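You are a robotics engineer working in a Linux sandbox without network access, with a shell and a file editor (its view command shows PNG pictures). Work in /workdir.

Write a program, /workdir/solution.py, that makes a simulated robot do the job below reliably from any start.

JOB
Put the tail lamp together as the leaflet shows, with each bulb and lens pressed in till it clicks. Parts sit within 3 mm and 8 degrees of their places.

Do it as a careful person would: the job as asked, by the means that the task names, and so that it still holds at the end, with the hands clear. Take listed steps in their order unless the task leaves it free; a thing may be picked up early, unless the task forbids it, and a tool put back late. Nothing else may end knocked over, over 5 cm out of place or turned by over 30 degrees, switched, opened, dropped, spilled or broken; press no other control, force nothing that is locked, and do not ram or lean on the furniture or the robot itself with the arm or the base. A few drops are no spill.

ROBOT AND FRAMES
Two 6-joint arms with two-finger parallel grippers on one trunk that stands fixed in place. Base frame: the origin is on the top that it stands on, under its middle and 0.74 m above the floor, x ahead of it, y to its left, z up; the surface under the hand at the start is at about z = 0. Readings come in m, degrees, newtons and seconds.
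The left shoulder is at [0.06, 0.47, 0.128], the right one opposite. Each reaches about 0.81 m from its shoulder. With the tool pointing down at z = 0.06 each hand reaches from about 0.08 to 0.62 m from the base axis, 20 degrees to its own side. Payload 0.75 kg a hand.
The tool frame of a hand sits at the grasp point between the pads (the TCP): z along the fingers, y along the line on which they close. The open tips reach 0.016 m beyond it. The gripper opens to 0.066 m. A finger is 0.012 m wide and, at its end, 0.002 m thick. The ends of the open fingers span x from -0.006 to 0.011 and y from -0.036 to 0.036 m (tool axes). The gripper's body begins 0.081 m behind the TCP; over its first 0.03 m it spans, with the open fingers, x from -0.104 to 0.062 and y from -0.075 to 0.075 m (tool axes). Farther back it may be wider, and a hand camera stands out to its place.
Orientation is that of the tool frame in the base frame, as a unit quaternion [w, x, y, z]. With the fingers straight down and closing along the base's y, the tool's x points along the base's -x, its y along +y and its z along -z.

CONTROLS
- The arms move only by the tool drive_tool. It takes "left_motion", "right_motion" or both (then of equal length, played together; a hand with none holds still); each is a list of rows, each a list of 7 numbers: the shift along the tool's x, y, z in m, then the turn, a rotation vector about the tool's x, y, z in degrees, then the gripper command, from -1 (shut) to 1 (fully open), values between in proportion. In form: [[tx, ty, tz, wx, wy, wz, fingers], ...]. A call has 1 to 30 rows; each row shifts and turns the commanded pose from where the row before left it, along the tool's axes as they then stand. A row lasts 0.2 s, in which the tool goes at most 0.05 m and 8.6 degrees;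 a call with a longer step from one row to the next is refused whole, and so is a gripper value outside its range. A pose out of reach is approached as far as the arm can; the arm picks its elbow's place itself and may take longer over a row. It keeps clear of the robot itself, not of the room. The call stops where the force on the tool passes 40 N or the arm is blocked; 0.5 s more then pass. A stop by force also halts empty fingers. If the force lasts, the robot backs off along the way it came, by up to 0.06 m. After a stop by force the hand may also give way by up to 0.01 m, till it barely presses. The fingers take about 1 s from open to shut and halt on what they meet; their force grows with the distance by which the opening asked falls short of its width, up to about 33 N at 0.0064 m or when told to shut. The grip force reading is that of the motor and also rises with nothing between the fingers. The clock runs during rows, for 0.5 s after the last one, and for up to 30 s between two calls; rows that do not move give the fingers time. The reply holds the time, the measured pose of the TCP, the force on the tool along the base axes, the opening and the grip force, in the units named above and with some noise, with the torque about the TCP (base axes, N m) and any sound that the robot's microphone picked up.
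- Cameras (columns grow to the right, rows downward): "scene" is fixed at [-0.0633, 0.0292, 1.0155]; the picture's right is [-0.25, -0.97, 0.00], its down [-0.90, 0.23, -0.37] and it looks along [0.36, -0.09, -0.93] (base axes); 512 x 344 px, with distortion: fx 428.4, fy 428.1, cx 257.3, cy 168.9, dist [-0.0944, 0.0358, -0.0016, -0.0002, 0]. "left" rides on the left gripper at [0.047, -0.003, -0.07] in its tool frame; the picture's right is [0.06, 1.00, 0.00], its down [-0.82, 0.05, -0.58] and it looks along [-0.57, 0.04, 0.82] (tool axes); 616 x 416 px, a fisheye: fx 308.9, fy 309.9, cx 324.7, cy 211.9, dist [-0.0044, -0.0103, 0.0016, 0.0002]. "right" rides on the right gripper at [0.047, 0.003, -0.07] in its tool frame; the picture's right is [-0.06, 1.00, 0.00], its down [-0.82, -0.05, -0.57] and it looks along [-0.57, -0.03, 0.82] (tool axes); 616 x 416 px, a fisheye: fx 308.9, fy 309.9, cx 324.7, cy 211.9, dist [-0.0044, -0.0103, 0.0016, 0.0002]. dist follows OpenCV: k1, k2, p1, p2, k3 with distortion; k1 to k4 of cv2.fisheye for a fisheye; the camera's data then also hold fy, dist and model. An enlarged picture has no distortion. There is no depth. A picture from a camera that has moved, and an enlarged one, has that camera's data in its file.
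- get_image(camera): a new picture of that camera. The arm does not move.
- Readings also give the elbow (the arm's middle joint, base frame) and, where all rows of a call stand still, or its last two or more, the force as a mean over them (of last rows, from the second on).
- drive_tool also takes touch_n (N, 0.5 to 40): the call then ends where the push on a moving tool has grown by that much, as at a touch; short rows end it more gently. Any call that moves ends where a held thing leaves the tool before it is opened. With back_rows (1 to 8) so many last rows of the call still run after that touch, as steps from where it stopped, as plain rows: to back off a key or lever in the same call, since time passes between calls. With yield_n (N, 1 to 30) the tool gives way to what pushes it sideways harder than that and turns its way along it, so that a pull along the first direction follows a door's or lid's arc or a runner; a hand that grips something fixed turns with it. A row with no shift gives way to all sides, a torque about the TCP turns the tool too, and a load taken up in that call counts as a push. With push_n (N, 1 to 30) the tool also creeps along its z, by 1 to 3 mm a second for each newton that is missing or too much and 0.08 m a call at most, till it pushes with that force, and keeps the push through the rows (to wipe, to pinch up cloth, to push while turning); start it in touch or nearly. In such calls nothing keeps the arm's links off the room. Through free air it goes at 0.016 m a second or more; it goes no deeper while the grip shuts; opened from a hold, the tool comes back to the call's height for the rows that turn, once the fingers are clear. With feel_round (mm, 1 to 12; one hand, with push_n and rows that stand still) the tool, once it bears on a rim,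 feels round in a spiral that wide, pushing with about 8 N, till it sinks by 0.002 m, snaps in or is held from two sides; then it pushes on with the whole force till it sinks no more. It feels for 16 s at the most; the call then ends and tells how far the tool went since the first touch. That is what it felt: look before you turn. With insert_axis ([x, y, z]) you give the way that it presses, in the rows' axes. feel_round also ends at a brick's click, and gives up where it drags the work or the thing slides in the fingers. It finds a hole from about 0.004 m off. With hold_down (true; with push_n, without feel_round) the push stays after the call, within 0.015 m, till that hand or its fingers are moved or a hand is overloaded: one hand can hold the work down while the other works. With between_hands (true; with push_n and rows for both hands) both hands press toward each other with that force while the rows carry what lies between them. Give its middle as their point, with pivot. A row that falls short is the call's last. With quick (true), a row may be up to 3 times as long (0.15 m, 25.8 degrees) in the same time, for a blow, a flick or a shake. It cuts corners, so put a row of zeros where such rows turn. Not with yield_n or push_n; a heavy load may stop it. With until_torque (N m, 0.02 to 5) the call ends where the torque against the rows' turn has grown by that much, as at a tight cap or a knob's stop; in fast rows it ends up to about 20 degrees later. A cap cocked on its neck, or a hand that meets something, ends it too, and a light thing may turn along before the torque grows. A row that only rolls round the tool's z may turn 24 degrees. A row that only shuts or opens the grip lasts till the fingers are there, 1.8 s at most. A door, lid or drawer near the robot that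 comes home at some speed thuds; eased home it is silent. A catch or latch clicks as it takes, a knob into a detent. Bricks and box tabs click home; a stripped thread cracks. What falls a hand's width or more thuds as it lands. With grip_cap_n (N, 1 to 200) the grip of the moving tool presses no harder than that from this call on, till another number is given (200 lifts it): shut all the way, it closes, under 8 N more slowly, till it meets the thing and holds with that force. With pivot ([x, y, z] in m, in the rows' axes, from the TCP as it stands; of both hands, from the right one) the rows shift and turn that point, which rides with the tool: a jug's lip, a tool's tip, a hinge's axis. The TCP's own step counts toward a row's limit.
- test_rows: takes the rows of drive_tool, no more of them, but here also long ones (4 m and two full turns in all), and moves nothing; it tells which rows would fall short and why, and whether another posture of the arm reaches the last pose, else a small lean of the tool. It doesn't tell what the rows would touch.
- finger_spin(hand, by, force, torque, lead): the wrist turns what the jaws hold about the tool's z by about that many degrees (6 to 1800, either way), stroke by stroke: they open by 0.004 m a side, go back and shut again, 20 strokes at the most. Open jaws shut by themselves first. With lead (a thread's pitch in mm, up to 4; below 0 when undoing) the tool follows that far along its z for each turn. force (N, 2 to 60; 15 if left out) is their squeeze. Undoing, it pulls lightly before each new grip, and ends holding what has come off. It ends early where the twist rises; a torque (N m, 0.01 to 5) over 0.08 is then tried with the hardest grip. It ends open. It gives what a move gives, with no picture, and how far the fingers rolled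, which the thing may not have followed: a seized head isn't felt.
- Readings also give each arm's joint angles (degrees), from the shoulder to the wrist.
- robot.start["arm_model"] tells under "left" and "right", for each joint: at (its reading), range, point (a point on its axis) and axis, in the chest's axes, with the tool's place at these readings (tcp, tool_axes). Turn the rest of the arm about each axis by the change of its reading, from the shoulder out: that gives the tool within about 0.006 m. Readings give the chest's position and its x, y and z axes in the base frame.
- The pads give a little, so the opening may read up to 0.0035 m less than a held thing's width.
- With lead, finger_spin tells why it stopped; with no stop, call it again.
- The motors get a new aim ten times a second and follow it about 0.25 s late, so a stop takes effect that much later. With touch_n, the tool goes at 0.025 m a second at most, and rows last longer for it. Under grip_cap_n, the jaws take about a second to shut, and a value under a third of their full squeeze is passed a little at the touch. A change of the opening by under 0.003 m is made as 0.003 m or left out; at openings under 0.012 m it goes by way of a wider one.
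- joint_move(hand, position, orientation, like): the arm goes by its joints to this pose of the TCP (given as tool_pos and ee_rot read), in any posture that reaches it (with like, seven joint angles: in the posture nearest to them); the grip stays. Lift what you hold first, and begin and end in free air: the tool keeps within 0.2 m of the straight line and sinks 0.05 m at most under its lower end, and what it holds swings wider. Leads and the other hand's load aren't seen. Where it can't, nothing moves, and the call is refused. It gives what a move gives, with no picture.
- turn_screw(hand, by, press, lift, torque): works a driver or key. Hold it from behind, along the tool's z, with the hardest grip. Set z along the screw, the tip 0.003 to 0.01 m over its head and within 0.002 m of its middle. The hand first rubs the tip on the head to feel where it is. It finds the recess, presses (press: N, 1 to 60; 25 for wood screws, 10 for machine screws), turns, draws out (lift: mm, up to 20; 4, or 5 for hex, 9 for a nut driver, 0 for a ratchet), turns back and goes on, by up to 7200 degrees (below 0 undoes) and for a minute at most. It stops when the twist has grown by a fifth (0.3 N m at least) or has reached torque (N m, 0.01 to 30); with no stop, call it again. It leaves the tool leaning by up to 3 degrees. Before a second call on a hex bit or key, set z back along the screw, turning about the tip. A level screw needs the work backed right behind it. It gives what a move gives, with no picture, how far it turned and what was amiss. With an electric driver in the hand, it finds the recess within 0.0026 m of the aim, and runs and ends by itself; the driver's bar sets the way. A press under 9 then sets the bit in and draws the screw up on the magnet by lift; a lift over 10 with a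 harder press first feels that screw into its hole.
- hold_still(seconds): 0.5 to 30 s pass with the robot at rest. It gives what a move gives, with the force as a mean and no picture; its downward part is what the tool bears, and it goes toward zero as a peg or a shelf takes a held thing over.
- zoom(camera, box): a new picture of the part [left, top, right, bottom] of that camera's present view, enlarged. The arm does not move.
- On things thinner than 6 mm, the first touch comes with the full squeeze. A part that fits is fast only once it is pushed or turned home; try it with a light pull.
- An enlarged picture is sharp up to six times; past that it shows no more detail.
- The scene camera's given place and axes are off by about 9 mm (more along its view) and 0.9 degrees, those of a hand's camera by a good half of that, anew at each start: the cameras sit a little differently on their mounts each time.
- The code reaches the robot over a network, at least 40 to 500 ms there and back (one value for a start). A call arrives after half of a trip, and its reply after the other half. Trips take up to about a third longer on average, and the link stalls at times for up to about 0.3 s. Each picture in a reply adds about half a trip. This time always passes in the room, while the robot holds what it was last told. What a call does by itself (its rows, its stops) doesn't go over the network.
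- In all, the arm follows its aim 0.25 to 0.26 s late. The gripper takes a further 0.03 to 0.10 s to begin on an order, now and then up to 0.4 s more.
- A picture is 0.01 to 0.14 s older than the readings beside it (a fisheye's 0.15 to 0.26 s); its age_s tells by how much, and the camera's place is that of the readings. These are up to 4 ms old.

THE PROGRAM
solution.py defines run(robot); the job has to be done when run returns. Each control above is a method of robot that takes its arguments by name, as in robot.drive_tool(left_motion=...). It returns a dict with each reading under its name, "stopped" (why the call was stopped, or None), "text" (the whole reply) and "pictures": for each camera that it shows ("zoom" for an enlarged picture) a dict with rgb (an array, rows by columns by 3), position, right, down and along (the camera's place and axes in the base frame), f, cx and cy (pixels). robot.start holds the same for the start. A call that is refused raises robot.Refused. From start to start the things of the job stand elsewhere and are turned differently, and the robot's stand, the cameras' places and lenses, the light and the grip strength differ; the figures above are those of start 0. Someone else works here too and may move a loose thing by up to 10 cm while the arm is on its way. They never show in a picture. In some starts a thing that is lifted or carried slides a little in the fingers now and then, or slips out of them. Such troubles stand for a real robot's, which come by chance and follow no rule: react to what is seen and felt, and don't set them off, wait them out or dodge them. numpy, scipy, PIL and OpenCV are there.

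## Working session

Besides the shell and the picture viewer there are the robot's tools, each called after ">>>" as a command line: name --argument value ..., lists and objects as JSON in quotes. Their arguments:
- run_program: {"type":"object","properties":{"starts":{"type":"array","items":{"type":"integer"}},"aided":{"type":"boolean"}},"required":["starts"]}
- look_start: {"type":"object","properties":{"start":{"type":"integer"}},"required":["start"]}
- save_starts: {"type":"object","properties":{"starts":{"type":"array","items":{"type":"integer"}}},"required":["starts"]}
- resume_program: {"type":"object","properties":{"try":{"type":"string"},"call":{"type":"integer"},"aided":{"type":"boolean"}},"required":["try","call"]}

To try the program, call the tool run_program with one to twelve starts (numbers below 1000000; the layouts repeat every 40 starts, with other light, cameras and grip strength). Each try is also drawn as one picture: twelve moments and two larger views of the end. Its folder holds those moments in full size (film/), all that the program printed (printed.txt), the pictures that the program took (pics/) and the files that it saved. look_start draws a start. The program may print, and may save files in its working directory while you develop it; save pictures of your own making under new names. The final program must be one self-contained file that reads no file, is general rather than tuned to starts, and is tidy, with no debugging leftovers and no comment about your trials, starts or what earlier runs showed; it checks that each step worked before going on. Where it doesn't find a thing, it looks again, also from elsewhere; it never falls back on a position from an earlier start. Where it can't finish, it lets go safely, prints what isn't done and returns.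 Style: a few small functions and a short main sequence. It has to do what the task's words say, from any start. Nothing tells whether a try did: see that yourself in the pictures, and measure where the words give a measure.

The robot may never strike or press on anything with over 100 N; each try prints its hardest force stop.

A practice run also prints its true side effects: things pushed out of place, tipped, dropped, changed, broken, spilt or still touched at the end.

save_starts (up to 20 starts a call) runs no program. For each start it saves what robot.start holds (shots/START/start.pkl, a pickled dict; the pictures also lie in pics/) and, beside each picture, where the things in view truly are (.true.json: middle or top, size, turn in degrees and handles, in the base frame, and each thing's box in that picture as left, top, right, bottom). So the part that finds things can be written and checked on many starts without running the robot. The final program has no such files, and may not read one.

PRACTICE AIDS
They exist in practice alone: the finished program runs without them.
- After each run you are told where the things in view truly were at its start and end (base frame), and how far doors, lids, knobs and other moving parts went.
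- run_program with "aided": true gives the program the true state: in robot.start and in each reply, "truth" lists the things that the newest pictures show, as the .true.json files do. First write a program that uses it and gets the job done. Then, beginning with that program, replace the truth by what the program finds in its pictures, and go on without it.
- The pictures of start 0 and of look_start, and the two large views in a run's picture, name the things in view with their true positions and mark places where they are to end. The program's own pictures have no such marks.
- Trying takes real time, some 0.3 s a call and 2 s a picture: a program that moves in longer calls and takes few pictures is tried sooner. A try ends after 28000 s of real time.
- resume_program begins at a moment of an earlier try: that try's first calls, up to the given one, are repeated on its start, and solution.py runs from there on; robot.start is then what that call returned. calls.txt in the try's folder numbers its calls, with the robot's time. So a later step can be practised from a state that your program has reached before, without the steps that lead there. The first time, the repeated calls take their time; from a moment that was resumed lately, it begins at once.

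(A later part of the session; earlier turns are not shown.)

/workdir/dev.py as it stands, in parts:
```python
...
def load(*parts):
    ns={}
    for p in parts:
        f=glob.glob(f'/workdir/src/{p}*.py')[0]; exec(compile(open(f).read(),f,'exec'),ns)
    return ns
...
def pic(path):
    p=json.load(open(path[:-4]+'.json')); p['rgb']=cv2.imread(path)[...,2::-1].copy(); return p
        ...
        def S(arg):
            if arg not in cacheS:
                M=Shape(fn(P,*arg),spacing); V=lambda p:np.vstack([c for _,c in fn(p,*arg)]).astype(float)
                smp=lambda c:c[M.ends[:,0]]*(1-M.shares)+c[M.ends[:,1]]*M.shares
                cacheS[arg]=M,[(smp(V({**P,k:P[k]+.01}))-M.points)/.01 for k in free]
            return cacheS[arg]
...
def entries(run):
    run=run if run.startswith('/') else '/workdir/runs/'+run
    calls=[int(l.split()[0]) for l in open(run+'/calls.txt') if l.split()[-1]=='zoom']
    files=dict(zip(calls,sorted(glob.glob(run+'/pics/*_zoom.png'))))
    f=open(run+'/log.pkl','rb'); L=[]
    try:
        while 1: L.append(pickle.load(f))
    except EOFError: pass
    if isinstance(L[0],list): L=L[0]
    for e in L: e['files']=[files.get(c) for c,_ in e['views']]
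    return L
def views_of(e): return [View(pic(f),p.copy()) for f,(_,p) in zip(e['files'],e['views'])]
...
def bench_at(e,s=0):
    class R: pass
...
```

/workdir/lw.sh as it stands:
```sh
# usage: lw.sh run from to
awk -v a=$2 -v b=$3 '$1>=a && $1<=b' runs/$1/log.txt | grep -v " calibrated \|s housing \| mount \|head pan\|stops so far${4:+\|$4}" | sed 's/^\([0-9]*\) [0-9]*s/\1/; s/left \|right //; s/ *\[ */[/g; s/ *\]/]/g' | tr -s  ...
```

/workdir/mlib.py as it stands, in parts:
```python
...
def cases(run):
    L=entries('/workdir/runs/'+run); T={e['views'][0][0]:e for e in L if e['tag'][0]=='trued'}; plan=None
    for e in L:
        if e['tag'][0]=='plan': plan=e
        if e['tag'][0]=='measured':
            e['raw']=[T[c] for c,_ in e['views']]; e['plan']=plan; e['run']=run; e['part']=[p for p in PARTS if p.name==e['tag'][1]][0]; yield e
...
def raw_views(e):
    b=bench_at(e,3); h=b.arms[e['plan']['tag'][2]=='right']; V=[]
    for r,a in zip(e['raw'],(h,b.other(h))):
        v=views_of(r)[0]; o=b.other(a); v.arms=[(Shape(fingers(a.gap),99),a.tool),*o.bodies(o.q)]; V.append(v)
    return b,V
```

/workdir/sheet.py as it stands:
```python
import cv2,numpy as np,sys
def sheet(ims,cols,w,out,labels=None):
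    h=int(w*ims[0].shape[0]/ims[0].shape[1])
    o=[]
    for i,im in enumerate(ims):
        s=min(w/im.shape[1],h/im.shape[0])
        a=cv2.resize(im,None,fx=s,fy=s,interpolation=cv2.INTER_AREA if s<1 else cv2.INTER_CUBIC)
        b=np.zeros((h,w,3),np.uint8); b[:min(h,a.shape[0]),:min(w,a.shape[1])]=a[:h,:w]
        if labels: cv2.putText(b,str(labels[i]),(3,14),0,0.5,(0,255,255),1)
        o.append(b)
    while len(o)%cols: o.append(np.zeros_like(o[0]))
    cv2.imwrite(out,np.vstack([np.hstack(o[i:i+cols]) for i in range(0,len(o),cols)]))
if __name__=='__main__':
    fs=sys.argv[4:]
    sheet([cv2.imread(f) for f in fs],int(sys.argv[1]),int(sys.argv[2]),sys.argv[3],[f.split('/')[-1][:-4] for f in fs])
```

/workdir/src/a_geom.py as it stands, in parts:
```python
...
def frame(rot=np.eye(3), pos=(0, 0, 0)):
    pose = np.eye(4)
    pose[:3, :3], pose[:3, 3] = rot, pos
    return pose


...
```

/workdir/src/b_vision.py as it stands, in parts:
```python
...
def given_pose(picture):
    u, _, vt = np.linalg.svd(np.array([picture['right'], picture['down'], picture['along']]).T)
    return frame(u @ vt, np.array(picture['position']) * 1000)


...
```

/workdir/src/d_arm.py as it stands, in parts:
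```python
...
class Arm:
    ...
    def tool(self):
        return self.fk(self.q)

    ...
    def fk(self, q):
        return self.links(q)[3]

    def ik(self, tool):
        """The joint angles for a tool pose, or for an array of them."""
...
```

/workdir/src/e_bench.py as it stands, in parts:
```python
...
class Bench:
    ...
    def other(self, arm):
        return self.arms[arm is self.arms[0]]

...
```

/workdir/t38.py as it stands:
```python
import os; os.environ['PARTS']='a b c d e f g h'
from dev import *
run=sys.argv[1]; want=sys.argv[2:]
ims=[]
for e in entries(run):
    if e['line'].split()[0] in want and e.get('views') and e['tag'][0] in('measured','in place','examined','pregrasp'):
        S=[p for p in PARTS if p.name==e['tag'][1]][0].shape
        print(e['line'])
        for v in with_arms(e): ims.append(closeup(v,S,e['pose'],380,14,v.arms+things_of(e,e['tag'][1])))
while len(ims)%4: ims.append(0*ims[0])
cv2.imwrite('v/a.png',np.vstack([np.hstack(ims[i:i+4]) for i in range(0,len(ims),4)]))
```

View /workdir/v/a.png

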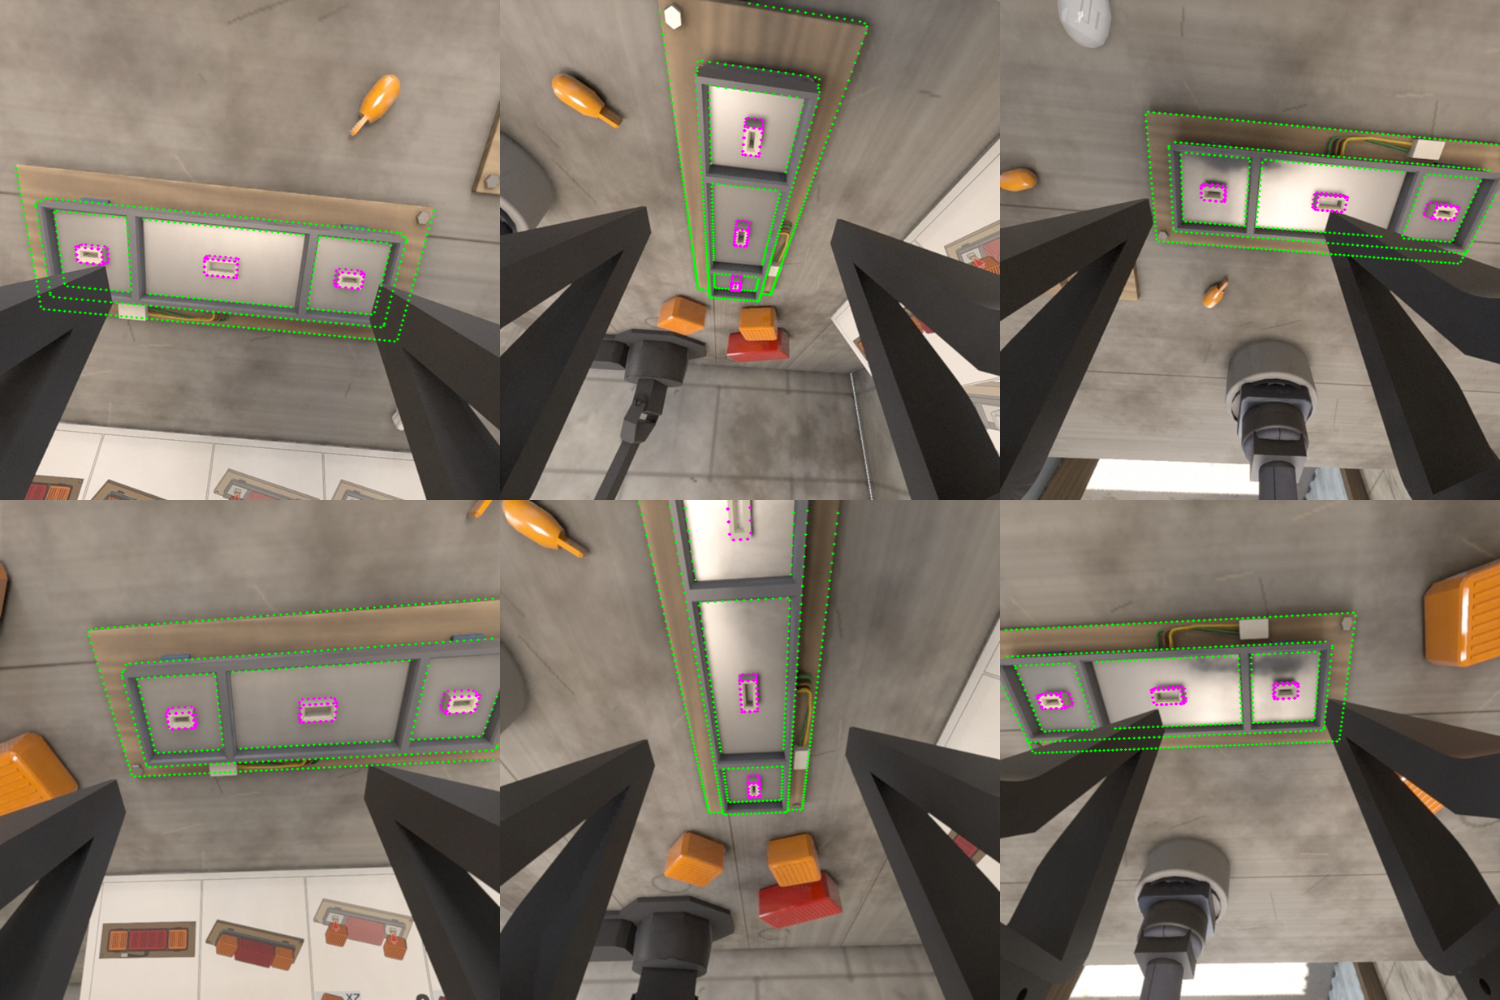

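```bash
cd /workdir && grep trued runs/028_start19/log.txt | awk '{printf "%s:%s ",$1,$4}' | cut -c1-1500; echo; sh lw.sh 028_start19 80 110 | head -30
```

```text
90:0.91 91:0.76 95:0.85 96:0.79 99:0.84 100:0.53 105:0.73 106:0.56 109:0.86 110:0.4 115:0.81 116:0.44 118:0.69 119:0.47 125:0.76 126:0.43 130:0.83 131:0.44 134:0.71 135:0.43 140:0.67 141:0.43 143:0.58 144:0.45 150:0.52 151:0.42 156:0.35 157:0.43 162:0.39 163:0.43 167:0.45 168:0.41 170:0.41 171:0.4 176:0.72 224:0.81 225:0.49 227:0.8 228:0.56 233:0.82 234:0.49 237:0.8 238:0.47 240:0.82 241:0.5 245:0.85 246:0.52 248:0.84 249:0.48 255:0.86 256:0.48 258:0.89 259:0.5 264:0.81 286:0.86 287:0.73 290:0.85 291:0.71 296:0.76 297:0.67 302:0.65 303:0.6 347:0.76 348:0.84 352:0.76 353:0.82 356:0.8 357:0.55 362:0.82 363:0.58 368:0.79 369:0.57 371:0.78 372:0.57 374:0.8 375:0.53 380:0.85 408:0.4 409:0.92 414:0.36 415:0.92 473:0.87 474:0.68 477:0.87 478:0.67 483:0.81 484:0.54 489:0.81 490:0.61 494:0.82 495:0.58 499:0.84 500:0.59 502:0.85 503:0.56 508:0.9 558:0.59 559:0.83 564:0.6 565:0.84 567:0.6 568:0.83 570:0.69 571:0.67 576:0.9 602:0.45 603:0.63 606:0.55 607:0.7 612:0.38 613:0.73 618:0 619:0.7 621:0.76 622:0.72 627:0.78 656:0.88 657:0.46 660:0.89 661:0.48 666:0.74 667:0.42 672:0.74 673:0.56 678:0.72 679:0.56 684:0.75 685:0.59 687:0.79 688:0.6 693:0.79 719:0.65 720:0.86 724:0.6 725:0.49 727:0.59 728:0.5 731:0.76 732:0.46 737:0.62 738:0.49 741:0.64 742:0.45 745:0.71 746:0.49 748:0.68 749:0.5 754:0.8 791:0.85 792:0.57 797:0.81 798:0.5 801:0.89 802:0.5 806:0 807:0.44 809:0 810:0.43 815:0 816:0.34 844:0.86 845:0.66 849:0.84 850:0.66 855:0 856:0.53 861:0 862:0.55 867:0 868:0.48 873:0 874:0.47 876:

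82 pregrasp reflector 0.91 0.94[-0.5 0.2 0.1 0.3 -0. -0.]
85 gripped reflector 42.3 18.9[-1.4 0.9 0.2 -0.1 0.2 -0.3]
90 trued 0.91[-1. 0.6 0.4 -0. 0. -0.2]
91 trued 0.76[0.4 0. 0.6 0.1 0.1 -0.1]
91 measured reflector 0.9[0.9 -0.3 -0.5 0.3 0.1 0.6][0.9 1.7 50.6 0.4 -0.1 0.3] TRUE[216. -18. 63.] 90.0 0[0.05, 0.077]
95 trued 0.85[-0.9 0. 0.8 -0.1 -0.1 -0.3]
96 trued 0.79[1.1 0.9 1.8 0.3 0. -0.]
96 measured reflector 0.88[-0. 0.5 -0.5 0. 0.1 0.1][1.3 0.2 50.8 -0.1 -0.1 -0.1] TRUE[216. -19. 63.] 90.0 0[0.05, 0.077]
99 trued 0.84[-0.9 1.5 0.4 0.3 -0.1 -0.2]
100 trued 0.53[2.2 -0.8 0.5 -0.2 -0.2 -0.2]
100 measured reflector 0.8[-1.3 -0. 3.2 0.3 0.7 -0.2][-1.3 -0.3 38.1 0.1 0.9 -0.3] TRUE[215. -20. 48.] 90.0 0[0.034, 0.061]
105 trued 0.73[-0.9 0.1 0.7 0.3 0. -0.1]
106 trued 0.56[2.7 -1.1 1.2 -0.1 -0.3 -0.3]
106 measured reflector 0.79[-0.2 1.6 -0.4 0. 0.1 -0.2][0. 1.9 34.3 0. -0.1 -0.2] TRUE[216. -19. 44.] 90.0 1[0.03, 0.058]
109 trued 0.86[-0.9 1.4 0.3 0.3 -0. -0.1]
110 trued 0.4[-0.5 0.9 -0.6 0.3 0.2 -0.2]
110 measured reflector 0.73[2.8 -0.1 0.6 -0.7 -1.6 -0.][2.6 -0.5 35.1 -0.8 -1.7 0.2] TRUE[216. -21. 44.] 90.0 1[0.031, 0.058]
```

```bash
cd /workdir && ls runs/028_start19/pics | head -4; ls runs/028_start19/pics | wc -l; python3 - <<'E'
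import re
s=open('/workdir/dev.py').read()
s=s.replace("sorted(glob.glob(run+'/pics/*_zoom.png'))","sorted(glob.glob(run+'/pics/*_zoom.png'),key=lambda p:int(os.path.basename(p).split('_')[0]))")
open('/workdir/dev.py','w').write(s)
E
cat > t46.py <<'E'
from mlib import *
for run in sys.argv[1:]:
  last=None
  for e in list(cases(run))[:16]:
    if len(e['raw'])<2: continue
    r=e['raw'][1]; p=pic(r['files'][0]); g=np.array(p['position'])*1000
    if e['plan'] is not last: g0=g; print('--')
    last=e['plan']
    print(e['line'][:30], 'given-first',(g-g0).round(1),'used-given',(r['views'][0][1][:3,3]-g).round(1), r['line'].split('trued')[1])
E
python3 t46.py 028_start19
```

```text
000_left.json
000_left.png
000_right.json
000_right.png
846
--
91 234s measured reflector 0.9 given-first [0. 0. 0.] used-given [-4.5 -0.4  2.4]  0.76 [ 0.4  0.   0.6  0.1  0.1 -0.1]
96 243s measured reflector 0.8 given-first [-0.5 -0.6 -1. ] used-given [-4.   0.2  3.4]  0.79 [ 1.1  0.9  1.8  0.3  0.  -0. ]
100 249s measured reflector 0. given-first [-0.7 -0.8 -1.4] used-given [-3.8  0.4  3.8]  0.53 [ 2.2 -0.8  0.5 -0.2 -0.2 -0.2]
106 260s measured reflector 0. given-first [-1.1 -1.2 -2. ] used-given [-3.4  0.8  4.4]  0.56 [ 2.7 -1.1  1.2 -0.1 -0.3 -0.3]
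110 266s measured reflector 0. given-first [-1.2 -1.2 -2.2] used-given [-3.3  0.8  4.6]  0.4 [-0.5  0.9 -0.6  0.3  0.2 -0.2]
116 277s measured reflector 0. given-first [-1.3 -1.2 -2.3] used-given [-3.2  0.8  4.7]  0.44 [-0.2  0.7 -0.6  0.1  0.1 -0.3]
119 281s measured reflector 0. given-first [-1.4 -1.2 -2.4] used-given [-3.1  0.8  4.8]  0.47 [-0.1  0.9 -0.8  0.1  0.1 -0.2]
126 294s measured reflector 0. given-first [-1.4 -1.2 -2.5] used-given [-3.1  0.8  4.9]  0.43 [-0.7  0.6  0.3  0.3  0.1  0.1]
131 302s measured reflector 0. given-first [-1.5 -1.2 -2.5] used-given [-3.   0.8  4.9]  0.44 [-0.9  0.4  0.1  0.1  0.2 -0. ]
135 309s measured reflector 0. given-first [-1.5 -1.2 -2.5] used-given [-3.   0.8  4.9]  0.43 [-0.   0.9 -0.3  0.2  0.1 -0.1]
141 319s measured reflector 0. given-first [-1.3 -1.  -2.3] used-given [-3.2  0.6  4.7]  0.43 [-0.2  0.8  0.1  0.2  0.1 -0.1]
144 323s measured reflector 0. given-first [-1.3 -1.  -2.3] used-given [-3.2  0.6  4.7]  0.45 [-0.1  0.7  0.1  0.2  0.1 -0.2]
151 336s measured reflector 0. given-first [-1.3 -1.  -2.3] used-given [-3.2  0.6  4.7]  0.42 [-0.2  0.8  0.1  0.4  0.1 -0.1]
157 347s measured reflector 0. given-first [-1.3 -1.  -2.3] used-given [-3.2  0.6  4.7]  0.43 [-0.6  0.6  0.3  0.2  0.2 -0. ]
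163 358s measured reflector 0. given-first [-1.4 -1.  -2.3] used-given [-3.1  0.6  4.7]  0.43 [-0.5  0.6  0.1  0.2  0.2 -0. ]
168 366s measured reflector 0. given-first [-1.4 -1.  -2.3] used-given [-3.1  0.6  4.7]  0.41 [ 0.   0.7 -0.2  0.1  0.  -0.1]
```

```bash
cd /workdir && cat > t47.py <<'E'
from mlib import *
for run in sys.argv[1:]:
  L=entries('/workdir/runs/'+run); b=bench_at([e for e in L if e['tag'][0]=='surveyed'][0],3)
  M={a.name:inv(frame(Rotation.from_quat([*np.roll(S[a.name+'_ee_rot'],-1)]).as_matrix(),np.array(S[a.name+'_tool_pos'])*1000))@given_pose(S['pictures'][a.name]) for S in [b.link.start] for a in b.arms}
  eps={}
  mv={}; 
  for e in L:
    if e['tag'][0]=='moved': mv[e['tag'][1]]=e
    if e['tag'][0]=='trued':
        p=pic(e['files'][0]); G=given_pose(p)
        a=min(b.arms,key=lambda a:norm((a.fk(mv[a.name]['read'])@M[a.name]-G)[:3,3]))
        eps.setdefault(id(mv[a.name]),[mv[a.name]]).append((int(e['line'].split()[1][:-1]),a.ik(G@inv(M[a.name]))))
  for m,*R in eps.values():
    if R[-1][0]-R[0][0]>25:
        print(m['tag'][1],R[-1][0]-R[0][0],'s drag',m['drag'],'first-goal',R[0][1]-m['goal'],'creep',R[-1][1]-R[0][1])
E
python3 t47.py 028_start19 028_start21 | head -30
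```

```text
right 137 s drag [ 1. -1.  1.  1. -1. -1.] first-goal [-0.35 -1.78  0.32 -0.7   0.12  0.35] creep [ 0.19  0.13  0.32 -0.02 -0.03 -0.03]
left 54 s drag [ 1.  1. -1.  1. -1. -1.] first-goal [ 0.48  0.81 -0.82 -0.3  -0.36  0.24] creep [ 0.19  0.39 -0.44  0.07  0.08 -0.09]
right 29 s drag [ 1.  1.  1. -1. -1. -1.] first-goal [ 0.11 -0.53  0.45 -0.06  0.05  0.25] creep [ 0.12  0.2   0.23 -0.13 -0.07 -0.03]
right 44 s drag [ 1.  1.  1.  1. -1. -1.] first-goal [ 0.21 -0.48  0.09 -0.57  0.23  0.92] creep [ 0.11  0.2   0.39  0.13 -0.13 -0.2 ]
left 49 s drag [ 1.  1.  1.  1. -1. -1.] first-goal [ 0.71  0.44 -0.52 -0.47 -0.14  0.68] creep [ 0.2   0.25  0.12  0.02  0.12 -0.18]
left 30 s drag [ 1.  1.  1.  1. -1. -1.] first-goal [ 0.87  0.08 -0.39 -0.73 -0.25  0.87] creep [ 0.2   0.18  0.33  0.09 -0.06 -0.07]
left 51 s drag [ 1.  1.  1.  1. -1. -1.] first-goal [ 0.73  0.33 -0.35 -0.3  -0.08  0.39] creep [ 0.16  0.28  0.25  0.1   0.07 -0.17]
left 41 s drag [ 1.  1. -1.  1. -1. -1.] first-goal [ 0.63  0.32 -1.16 -0.42  0.4   0.74] creep [ 0.22  0.39 -0.56  0.1   0.12 -0.14]
right 36 s drag [ 1.  1.  1.  1. -1. -1.] first-goal [-0.22  0.19 -0.21 -0.51  0.13  0.59] creep [ 0.14  0.17  0.37  0.08 -0.09 -0.14]
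right 165 s drag [ 1.  1.  1.  1. -1. -1.] first-goal [ 0.13  0.11  0.02 -0.15  0.09  0.26] creep [ 0.09  0.38  0.37  0.19 -0.12 -0.33]
right 209 s drag [ 1.  1.  1.  1. -1. -1.] first-goal [-0.76  0.09  0.17 -0.34  0.36 -0.44] creep [ 0.23  0.28  0.35  0.13 -0.12 -0.19]
right 72 s drag [ 1.  1.  1.  1. -1. -1.] first-goal [-0.34  0.28  0.17 -0.47  0.1   0.01] creep [ 0.16  0.22  0.31  0.07 -0.06 -0.2 ]
right 101 s drag [ 1.  1.  1.  1. -1. -1.] first-goal [-0.04 -0.03  0.61  0.11 -0.19 -0.4 ] creep [ 0.13  0.36  0.31  0.09 -0.06 -0.28]
right 30 s drag [ 1.  1.  1. -1. -1.  1.] first-goal [ 0.21 -0.16 -0.3  -0.47  0.25  0.34] creep [ 0.02  0.27  0.4  -0.05 -0.11  0.1 ]
right 145 s drag [ 1.  1.  1.  1. -1. -1.] first-goal [ 0.02  0.18 -0.43 -0.45 -0.08  0.04] creep [ 0.3   0.42  0.38 -0.05 -0.14  0.17]
right 36 s drag [ 1.  1.  1.  1. -1. -1.] first-goal [ 0.04  0.08 -0.35 -0.3   0.02  0.22] creep [ 0.05  0.2   0.5   0.39 -0.11 -0.44]
left 129 s drag [ 1.  1.  1.  1. -1. -1.] first-goal [ 0.46 -0.3   0.09 -0.58 -0.21  0.97] creep [ 0.16  0.38  0.31  0.13  0.   -0.22]
left 28 s drag [ 1.  1.  1.  1. -1. -1.] first-goal [ 0.91 -0.7   0.14 -0.39 -1.27  1.23] creep [ 0.18  0.16  0.38  0.16 -0.06 -0.18]
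left 94 s drag [ 1.  1. -1.  1. -1.  1.] first-goal [ 0.2  -0.46  0.58 -0.14 -0.59  0.27] creep [ 0.2   0.49 -0.57  0.12 -0.07  0.31]
```

```bash
cd /workdir && python3 - <<'E'
s=open('mlib.py').read()
s=s.replace("""        v=views_of(r)[0]; o=b.other(a);""","""        S=pickle.load(open(f"runs/{e['run']}/start.pkl",'rb')) if os.path.exists(f"runs/{e['run']}/start.pkl") else b.link.start
        M=inv(frame(Rotation.from_quat([*np.roll(S[a.name+'_ee_rot'],-1)]).as_matrix(),np.array(S[a.name+'_tool_pos'])*1000))@given_pose(S['pictures'][a.name])
        a.read=a.ik(given_pose(pic(r['files'][0]))@inv(M))
    for r,a in zip(e['raw'],(h,b.other(h))):
        v=views_of(r)[0]; v.pose=a.tool@a.mount; o=b.other(a);""")
open('mlib.py','w').write(s)
E
ls runs/028_start19; cat runs/028_start19/pics/000_left.json | head -c 600; echo; cat runs/028_start21/pics/000_left.json | head -c 600; grep -n "first\|left_tool_pos" runs/028_start19/calls.txt | head -3
```

```text
calls.txt
film
film.png
log.pkl
log.txt
pics
printed.txt
solution.py
{"position": [0.2984, 0.0725, 0.287], "right": [-0.0522, 0.9984, 0.0201], "down": [0.8245, 0.0317, 0.5649], "along": [0.5634, 0.046, -0.8249], "f": 308.9, "cx": 324.7, "cy": 211.9, "fy": 309.9, "dist": [-0.0044, -0.0103, 0.0016, 0.0002], "model": "fisheye", "age_s": 0.233}
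{"position": [0.307, 0.2198, 0.2896], "right": [-0.0552, 0.9984, 0.014], "down": [0.8257, 0.0379, 0.5628], "along": [0.5613, 0.0426, -0.8265], "f": 308.9, "cx": 324.7, "cy": 211.9, "fy": 309.9, "dist": [-0.0044, -0.0103, 0.0016, 0.0002], "model": "fisheye", "age_s": 0.205}
```

```bash
cd /workdir && time python3 t44.py
```

```text
view 0 99 best q [0.53 0.64 0.82] corr [1.41 2.49 4.12] [0.35 0.66 0.85]
0 time 0.07 miss 0.121
1 time 0.21 miss 0.051
2 time 0.37 miss 0.04
3 time 0.92 miss 0.0
view 1 118 best q [0.56 0.59 0.73] corr [1.99 2.94 7.03] [0.38 0.57 0.68]
0 time 0.08 miss 0.186
1 time 0.26 miss 0.025
2 time 0.48 miss 0.017
3 time 1.08 miss 0.008
real	3m47.695s
user	6m27.158s
sys	0m1.575s
```

```bash
cd /workdir && sh lw.sh 028_start20 120 215 trued | head -60; python3 t38.py 028_start20 141 145 $(grep "examined stop bulb" runs/028_start20/log.txt | awk '$1>145{print $1}')
```

```text
120 pregrasp stop bulb 0.82 0.83[1.3 -0.7 -0.7 0.1 0.1 -0.5]
124 gripped stop bulb 24.9 19.4[0.2 -0.4 1.5 0.3 -0.2 -0.2]
129 measured stop bulb 0.86[0.6 -0.8 1.1 -0.7 -0.1 0.8][1.6 0.8 62.2 -1.1 -0.1 -0.3] TRUE[317. 31. 85.] 89.0 1[0.062, 0.109]
133 measured stop bulb 0.88[-0.1 0.6 -0.1 0.6 -0. -0.4][0.8 1.5 58.3 0.5 0.1 -0.5] TRUE[316. 31. 81.] 89.0 0[0.058, 0.104]
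137 measured stop bulb 0.75[-0. 0.5 2.7 -0.2 -0.3 0.9][-0.2 0.4 37.9 -0.4 -0.3 0.9] TRUE[315. 30. 58.] 90.0 1[0.035, 0.081]
138 lowered[-3.8, 3.3, 7.5][-0.2 2.6 -1.]
140 measured stop bulb 0.8[0.1 -2.1 -0.3 -4.7 0.5 2.2][-0.1 0.5 23.6 -4.4 0.6 2.3] TRUE[315. 31. 44.] 89.0 4[0.02, 0.068]
145 in place stop bulb 0.43[-0.2 1. -0.7 -1.6 -0.5 0.2] TRUE[312. 34. 78.] 91.0 92[0.062, 0.094]
145 TROUBLE stop bulb the stop bulb is not in its place
149 spot stop bulb 1[(0.34, 37), (0.33, 104)]
151 spot stop bulb 5[(0.63, 37), (0.44, 53), (0.41, 45), (0.4, 45), (0.4, 60)]
154 examined stop bulb 0.6 0[282.5 -1.3 39.8][0.3 0.9 -0.4] TRUE[349. 68. 58.] 45.0 112[0.036, 0.081]
162 told drive_tool['heard: thud']
163 spot stop bulb 1[]
165 spot stop bulb 1[]
167 spot stop bulb 1[]
169 spot stop bulb 5[]
171 spot stop bulb 5[(0.62, 109), (0.62, 113), (0.5, 97), (0.48, 101), (0.42, 95)]
173 spot stop bulb 5[(0.68, 3), (0.66, 6), (0.49, 22), (0.47, 10), (0.46, 22)]
176 examined stop bulb 0.83 0[415.5 143.3 13.1][0.9 0.5 -0.] TRUE[417. 145. 13.] 4.0 90[-0.005, 0.031]
176 plan stop bulb True 15.87 26 50 40[313.2 28.4 25.]
179 pregrasp stop bulb 0.73 0.77[-0.4 -0.3 0.1 0.2 -0.2 -0.3]
183 gripped stop bulb 24.9 18.8[-0.6 1.2 0. -0.1 -0. 0.4]
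188 measured stop bulb 0.85[2. 0. 1.6 1. -2.9 1.9][3.1 2.8 59.3 1.3 -2.9 1.9] TRUE[317. 32. 82.] 90.0 1[0.059, 0.105]
192 measured stop bulb 0.87[-1.4 -0.2 -0.1 -0.1 2.4 0.2][-1. 1. 57.3 -0.2 2.4 0.2] TRUE[315. 31. 80.] 88.0 4[0.055, 0.104]
195 measured stop bulb 0.84[0.1 0.1 -0.1 -1. 0.7 -1.3][0.4 0.1 36.7 -1.1 0.7 -1.5] TRUE[316. 30. 59.] 87.0 2[0.036, 0.083]
196 lowered[3.3, -3.3, 4.7][0.3 0.9 -3.4]
198 measured stop bulb 0.74[-0.2 -0.6 2.8 -1.9 1.2 -0.3][0.1 0.3 24.3 -1.3 0.3 -1.2] TRUE[315. 30. 44.] 88.0 0[0.021, 0.067]
203 in place stop bulb 0.89[-1.2 0.3 0.9 0.4 2.5 -0.] TRUE[315. 30. 44.] 89.0 0[0.021, 0.067]
209 press 4[4.0, -7.3, 10.9][-0.1 -0.5 0.2] 0
210 press 8[2.7, -4.7, 13.1][-0.1 -0.5 0.4] 0
211 told drive_tool['heard: snap']
211 press 12[-2.7, 2.2, 12.5][0.5 0.3 1.3] 1
215 spot amber bulb 1[(0.78, 11), (0.77, 17)]
145 337s in place stop bulb 0.43 [-0.2  1.  -0.7 -1.6 -0.5  0.2] TRUE [312.  34.  78.] 91.0 92 [0.062, 0.094]
154 359s examined stop bulb 0.6 0 [282.5  -1.3  39.8] [ 0.3  0.9 -0.4] TRUE [349.  68.  58.] 45.0 112 [0.036, 0.081]
176 408s examined stop bulb 0.83 0 [415.5 143.3  13.1] [ 0.9  0.5 -0. ] TRUE [417. 145.  13.] 4.0 90 [-0.005, 0.031]
```

View /workdir/v/a.png

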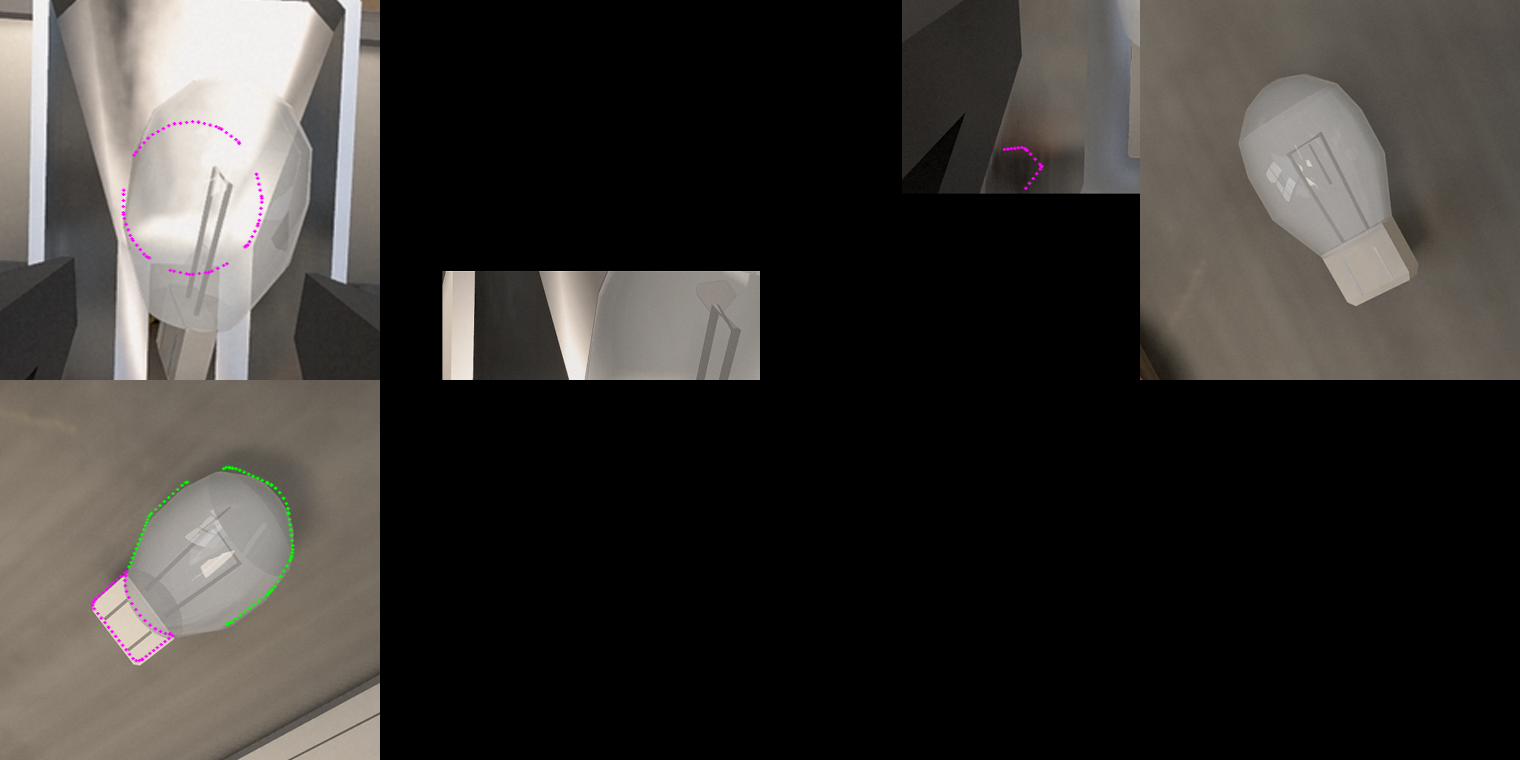

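```bash
cd /workdir && cat > t48.py <<'E'
import sys,glob,os,cv2,numpy as np
run='runs/'+sys.argv[1]
calls=[int(l.split()[0]) for l in open(run+'/calls.txt') if l.split()[-1]=='zoom']
files=dict(zip(calls,sorted(glob.glob(run+'/pics/*_zoom.png'),key=lambda p:int(os.path.basename(p).split('_')[0]))))
ims=[]
for c in sys.argv[2:]:
    im=cv2.imread(files[int(c)]); im=cv2.resize((255*(im/255)**.8).astype(np.uint8),(500,500)); cv2.putText(im,c,(5,25),0,.8,(0,255,255),2); ims.append(im)
while len(ims)%3: ims.append(0*ims[0])
cv2.imwrite('v/a.png',np.vstack([np.hstack(ims[i:i+3]) for i in range(0,len(ims),3)]))
E
python3 t48.py 028_start20 136 137 139 140 145 149; sed -n 136,148p runs/028_start20/calls.txt; grep "plan stop bulb" runs/028_start20/log.txt
```

```text
136 316.4 s zoom
137 316.8 s zoom
138 320.2 s drive_tool
139 320.5 s zoom
140 321.0 s zoom
141 328.1 s drive_tool
142 330.1 s drive_tool
143 333.8 s drive_tool
144 337.4 s drive_tool
145 337.8 s zoom
146 340.1 s drive_tool
147 345.9 s drive_tool
148 347.7 s drive_tool
117 273s plan stop bulb left True 22.14 26 55 35 [313.2  28.4  25. ]
176 408s plan stop bulb left True 15.87 26 50 40 [313.2  28.4  25. ]
```

View /workdir/v/a.png

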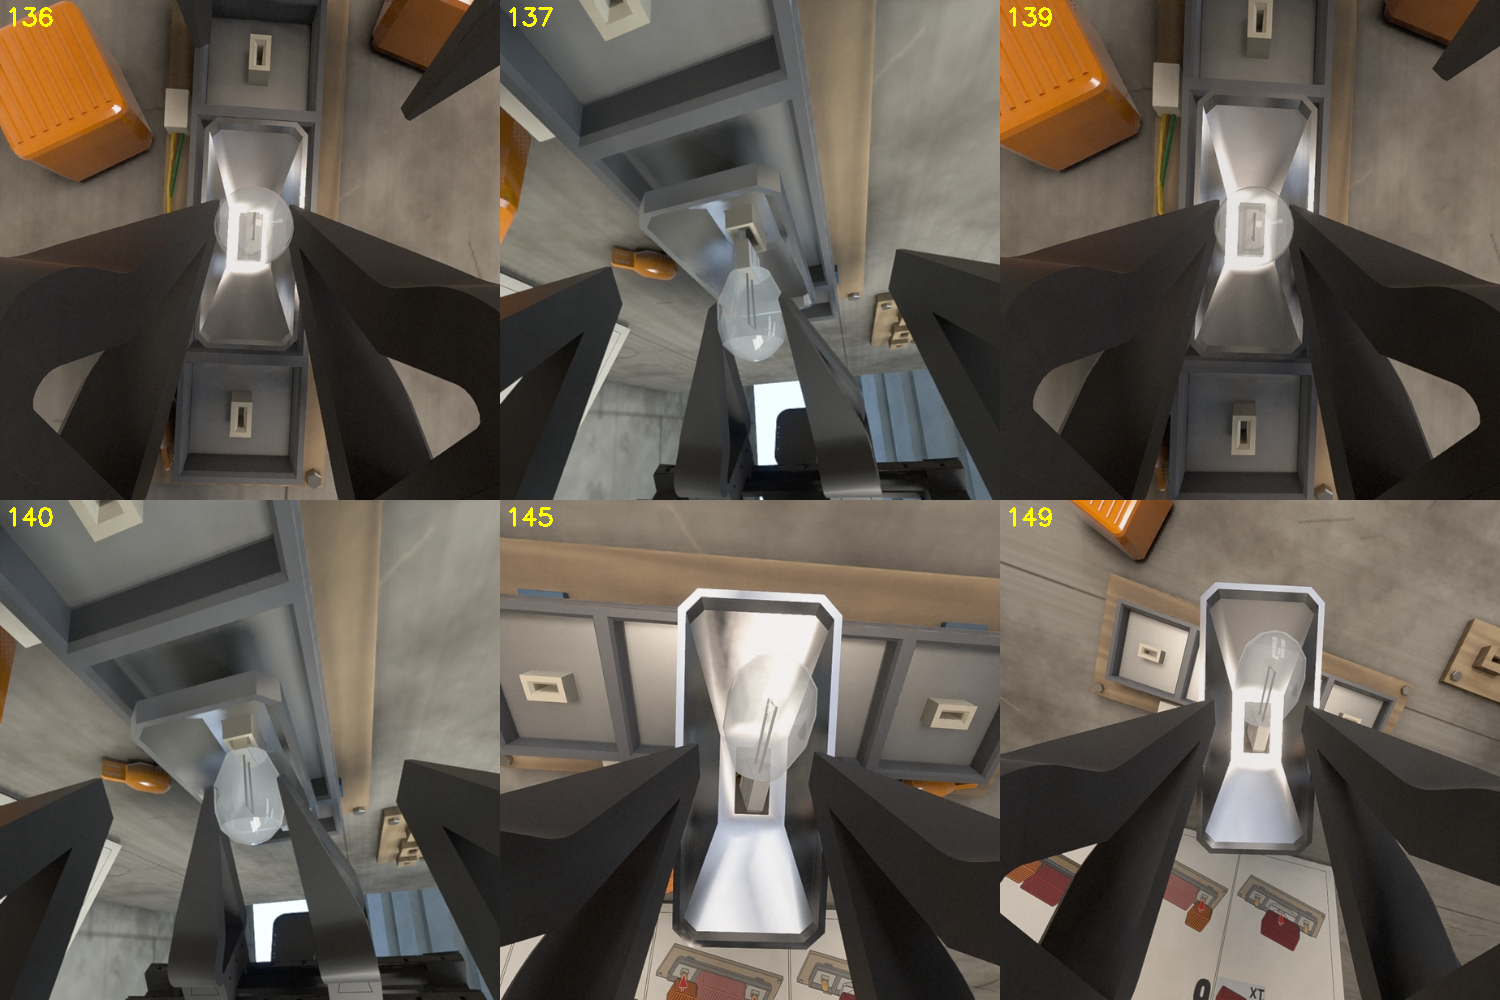

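```bash
cd /workdir && sh lw.sh 028_start22 520 553 | head -24; echo; sh lw.sh 028_start22 365 400 trued | head -40; python3 t38.py 028_start22 527 532 539 542
```

```text
520 trued 0.78[-2.1 2. -1.1 0.4 0.1 0.]
520 measured indicator lens 0.83[0.5 0.9 0.1 1. -1. 0.2][-0.1 -89.5 37.1 -1.6 -1.4 -179.7] TRUE[216. -158. 57.] 90.0 1[0.037, 0.077]
522 trued 0.62[-0.3 0.6 0.6 0. -0.1 -0.1]
523 trued 0.76[-2.1 2. -1.1 0.4 0.1 0.1]
523 measured indicator lens 0.83[-0.2 0.1 0.2 0. 0.1 0.1][0.2 -88. 37.1 0. 0.4 -179.8] TRUE[216. -158. 57.] 90.0 1[0.036, 0.077]
524 lowered[-1.1, 1.5, 7.8][-0.7 -0.8 -0.1]
525 trued 0.7[-0.9 -1.1 0.2 -0.1 -0.1 0.]
526 trued 0.48[-0.9 -0.4 0.1 0.2 0.1 0.3]
526 measured indicator lens 0.88[0.2 -3. -0.9 -0.5 0.3 0.4][-0.9 -85.9 26.3 -0.1 0.6 -179.6] TRUE[215. -158. 47.] 90.0 1[0.027, 0.067]
532 trued 0.8[-0.2 0. 0.7 0.1 0. -0.1]
532 in place indicator lens 0.68[0. 0.6 0.6 -0.8 0.4 -0.3] TRUE[215. -158. 47.] 90.0 0[0.027, 0.066]
532 TROUBLE indicator lens the right indicator lens is not in its place
535 spot indicator lens 1[(0.46, 26), (0.3, 38)]
537 spot indicator lens 12[(0.8, 1), (0.77, 1), (0.76, 2), (0.75, 2), (0.73, 59)]
540 examined indicator lens 0.95 0.1[211.3 -157.4 46.8][0. 0. 1.] TRUE[215. -158. 47.] 90.0 0[0.027, 0.066]
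542 trued 0.79[-0.7 -0.1 0.3 0. 0.1 -0.1]
542 in place indicator lens 0.68[0.1 -0.6 1.1 0. -0.4 -0.2] TRUE[215. -158. 47.] 90.0 0[0.027, 0.066]
542 TROUBLE indicator lens the right indicator lens is not in its place
545 spot indicator lens 1[(0.46, 26), (0.32, 38)]
547 spot indicator lens 12[(0.78, 3), (0.77, 1), (0.75, 3), (0.75, 64), (0.75, 1)]
550 examined indicator lens 0.95 0.1[211.3 -157.1 46.4][0. 0. 1.] TRUE[215. -158. 47.] 90.0 0[0.027, 0.066]
552 trued 0.81[-0.4 -0.1 0.6 0. -0. 0.]
552 in place indicator lens 0.68[0.2 -0.5 0.8 0.2 -0.7 -0.1] TRUE[215. -158. 47.] 90.0 0[0.027, 0.066]
552 TROUBLE indicator lens the right indicator lens is not in its place

366 measured stop lens 0.68[-0.2 1. 0.9 2.7 -0.6 2.2][-1. 1.7 30.5 2.9 -0.8 2.4] TRUE[215. -72. 54.] -90.0 5[0.026, 0.082]
372 measured stop lens 0.67[-0.2 0.8 0.5 0.6 1.1 -1.5][-0.2 1.8 51.3 0.7 0.9 -1.5] TRUE[216. -71. 74.] -92.0 3[0.048, 0.1]
373 lowered[-3.8, -3.9, 11.4][-0.9 0.7 1.4]
375 measured stop lens 0.59[1.4 -1.3 -1.3 -2.3 -1.2 -1.9][0.5 -0.5 27.4 -2. -1.4 -1.6] TRUE[215. -72. 52.] -90.0 3[0.026, 0.078]
381 in place stop lens 0.81[1.2 -2. 2.1 -1.9 -1.6 -0.7] TRUE[215. -72. 52.] -90.0 3[0.026, 0.078]
386 press 4[1.0, 2.9, 16.6][0.2 -0.5 -2.5] 0
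387 press 8[-2.6, -5.2, 16.9][0.2 -0.5 -2.5] 0
388 press 12[-0.3, 1.3, 23.3][0.2 -0.5 -2.4] 0
389 press 16[0.7, 1.5, 26.0][0.2 -0.5 -2.4] 0
390 press 20[-0.1, 2.1, 30.6][0.2 -0.5 -2.3] 0
391 press 24[-0.7, -1.2, 32.8][0.2 -0.6 -2.3] 0
392 press 28[0.4, 0.2, 36.3][0.3 -0.6 -2.2] 0
394 TROUBLE stop lens the stop lens did not snap in
398 spot stop lens 1[(0.42, 30)]
400 spot stop lens 12[(0.74, 6), (0.74, 6), (0.69, 10), (0.66, 38), (0.64, 17)]
532 998s in place right indicator lens 0.68 [ 0.   0.6  0.6 -0.8  0.4 -0.3] TRUE [ 215. -158.   47.] 90.0 0 [0.027, 0.066]
542 1016s in place right indicator lens 0.68 [ 0.1 -0.6  1.1  0.  -0.4 -0.2] TRUE [ 215. -158.   47.] 90.0 0 [0.027, 0.066]
```

View /workdir/v/a.png

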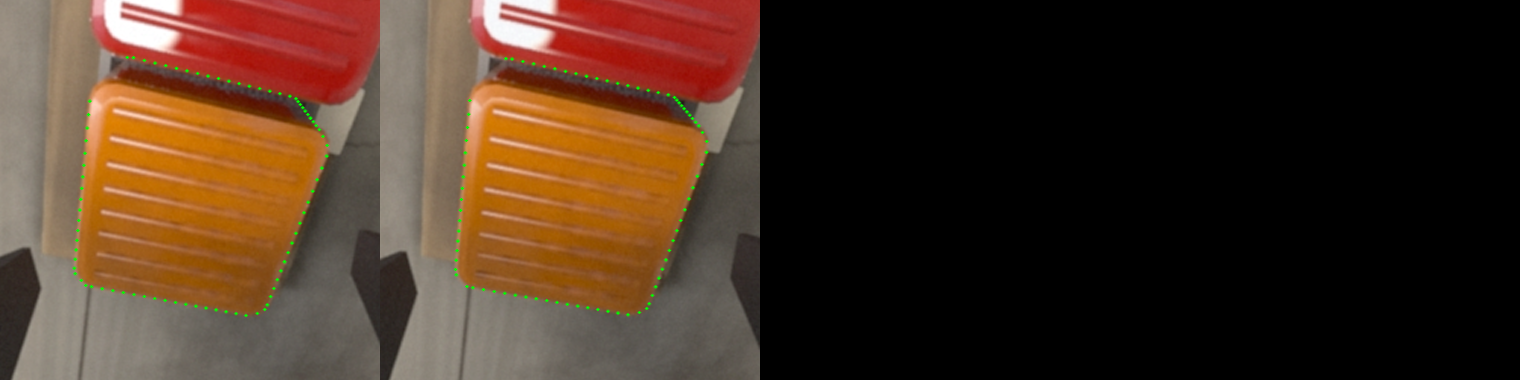

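```bash
cd /workdir && grep -h "in place" runs/028_*/log.txt | sed 's/.*in place //; s/left \|right //' | awk '{n=($1=="reflector")?$1:$1$2; q=($1=="reflector")?$2:$3; a[n]=a[n]" "q} END{for(k in a)print k,a[k]}'; grep "TROUBLE.*measured one\|told.*[Ss]top" runs/028_*/log.txt | grep -v "stops so far" | cut -c1-260; W=230 sh lw.sh 028_start7 150 175 trued; W=230 sh lw.sh 028_start17 650 668 trued
```

```text
stopbulb  0.9 0.89 0.91 0.89 0.91 0.93 0.43 0.89 0.93 0.9 0.91 0.93 0.93
reflector  0.9 0.91 0.91 0.91 0.89 0.61 0.93 0.95 0.89 0.89 0.92 0.9 0.91
stoplens  0.83 0.88 0.85 0.88 0.9 0.86 0.81 0.86 0.85 0.88
amberbulb  0.94 0.93 0.92 0.92 0.92 0.92 0.93 0.93 0.92 0.93 0.92 0.92 0.9 0.91 0.93 0.92 0.94 0.88 0.94 0.94 0.94
indicatorlens  0.91 0.91 0.89 0.88 0.88 0.89 0.88 0.84 0.88 0.91 0.91 0.89 0.89 0.88 0.68 0.68 0.68 0.67 0.67 0.69 0.68 0.68 0.67 0.7 0.89 0.89 0.89
runs/028_start17/log.txt:663 1312s TROUBLE right amber bulb stopped in row 4 (right hand): the force on the tool passed its limit at 40 N (the readings are from after the stop); the commanded pose is now the measured one
runs/028_start7/log.txt:166 360s TROUBLE stop bulb stopped in row 5 (right hand): the force on the tool passed its limit at 40 N (the readings are from after the stop); the commanded pose is now the measured one
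runs/028_start8/log.txt:159 403s TROUBLE reflector stopped in row 6 (left hand): the force on the tool passed its limit at 40 N (the readings are from after the stop); the commanded pose is now the measured one
153 measured stop bulb 0.85[-0.6 -0.7 0.9 -0.3 0.3 -0.4][1.3 1.6 60.7 -0.3 -0.4 179.4] TRUE[266. -18. 83.] -90.0 0[0.059, 0.106]
156 measured stop bulb 0.83[-0.1 0.2 -0. 0.7 0.1 0.2][0.7 0.6 57.8 0.1 -0.5 -180.] TRUE[266. -19. 80.] -90.0 0[0.057, 0.103]
161 measured stop bulb 0.73[0.6 0.5 1.7 0.2 0.6 -1.2][-0.8 -0. 38.2 -0.6 0.2 178.6] TRUE[265. -19. 58.] -90.0 0[0.035, 0.082]
162 lowered[-2.3, -2.5, 9.8][-0.1 -1.2 0.4]
164 measured stop bulb 0.68[0.5 2.5 -3.4 2.3 0.2 -2.4][-0.6 -3.7 22. 0.2 3.4 177.3] TRUE[265. -20. 46.] -89.0 1[0.022, 0.069]
166 TROUBLE stop bulb stopped in row 5 (hand): the force on the tool passed its limit at 40 N (the readings are from after the stop); the commanded pose is now the measured one
173 spot stop bulb 1[(0.49, 33), (0.39, 102)]
175 spot stop bulb 5[(0.62, 24), (0.61, 9), (0.61, 26), (0.58, 7), (0.56, 6)]
652 examined amber bulb 0.94 0[317.7 175.2 8.9][1. -0.1 -0.] TRUE[319. 174. 8.] 179.0 90[-0.002, 0.018]
652 plan amber bulb right True 19.28 15 41 50[217.1 -57.5 23.5]
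656 pregrasp amber bulb 0.87 0.83[-2. -0.4 0.4 -0. 1. 0.9]
663 TROUBLE amber bulb stopped in row 4 (right hand): the force on the tool passed its limit at 40 N (the readings are from after the stop); the commanded pose is now the measured one
```

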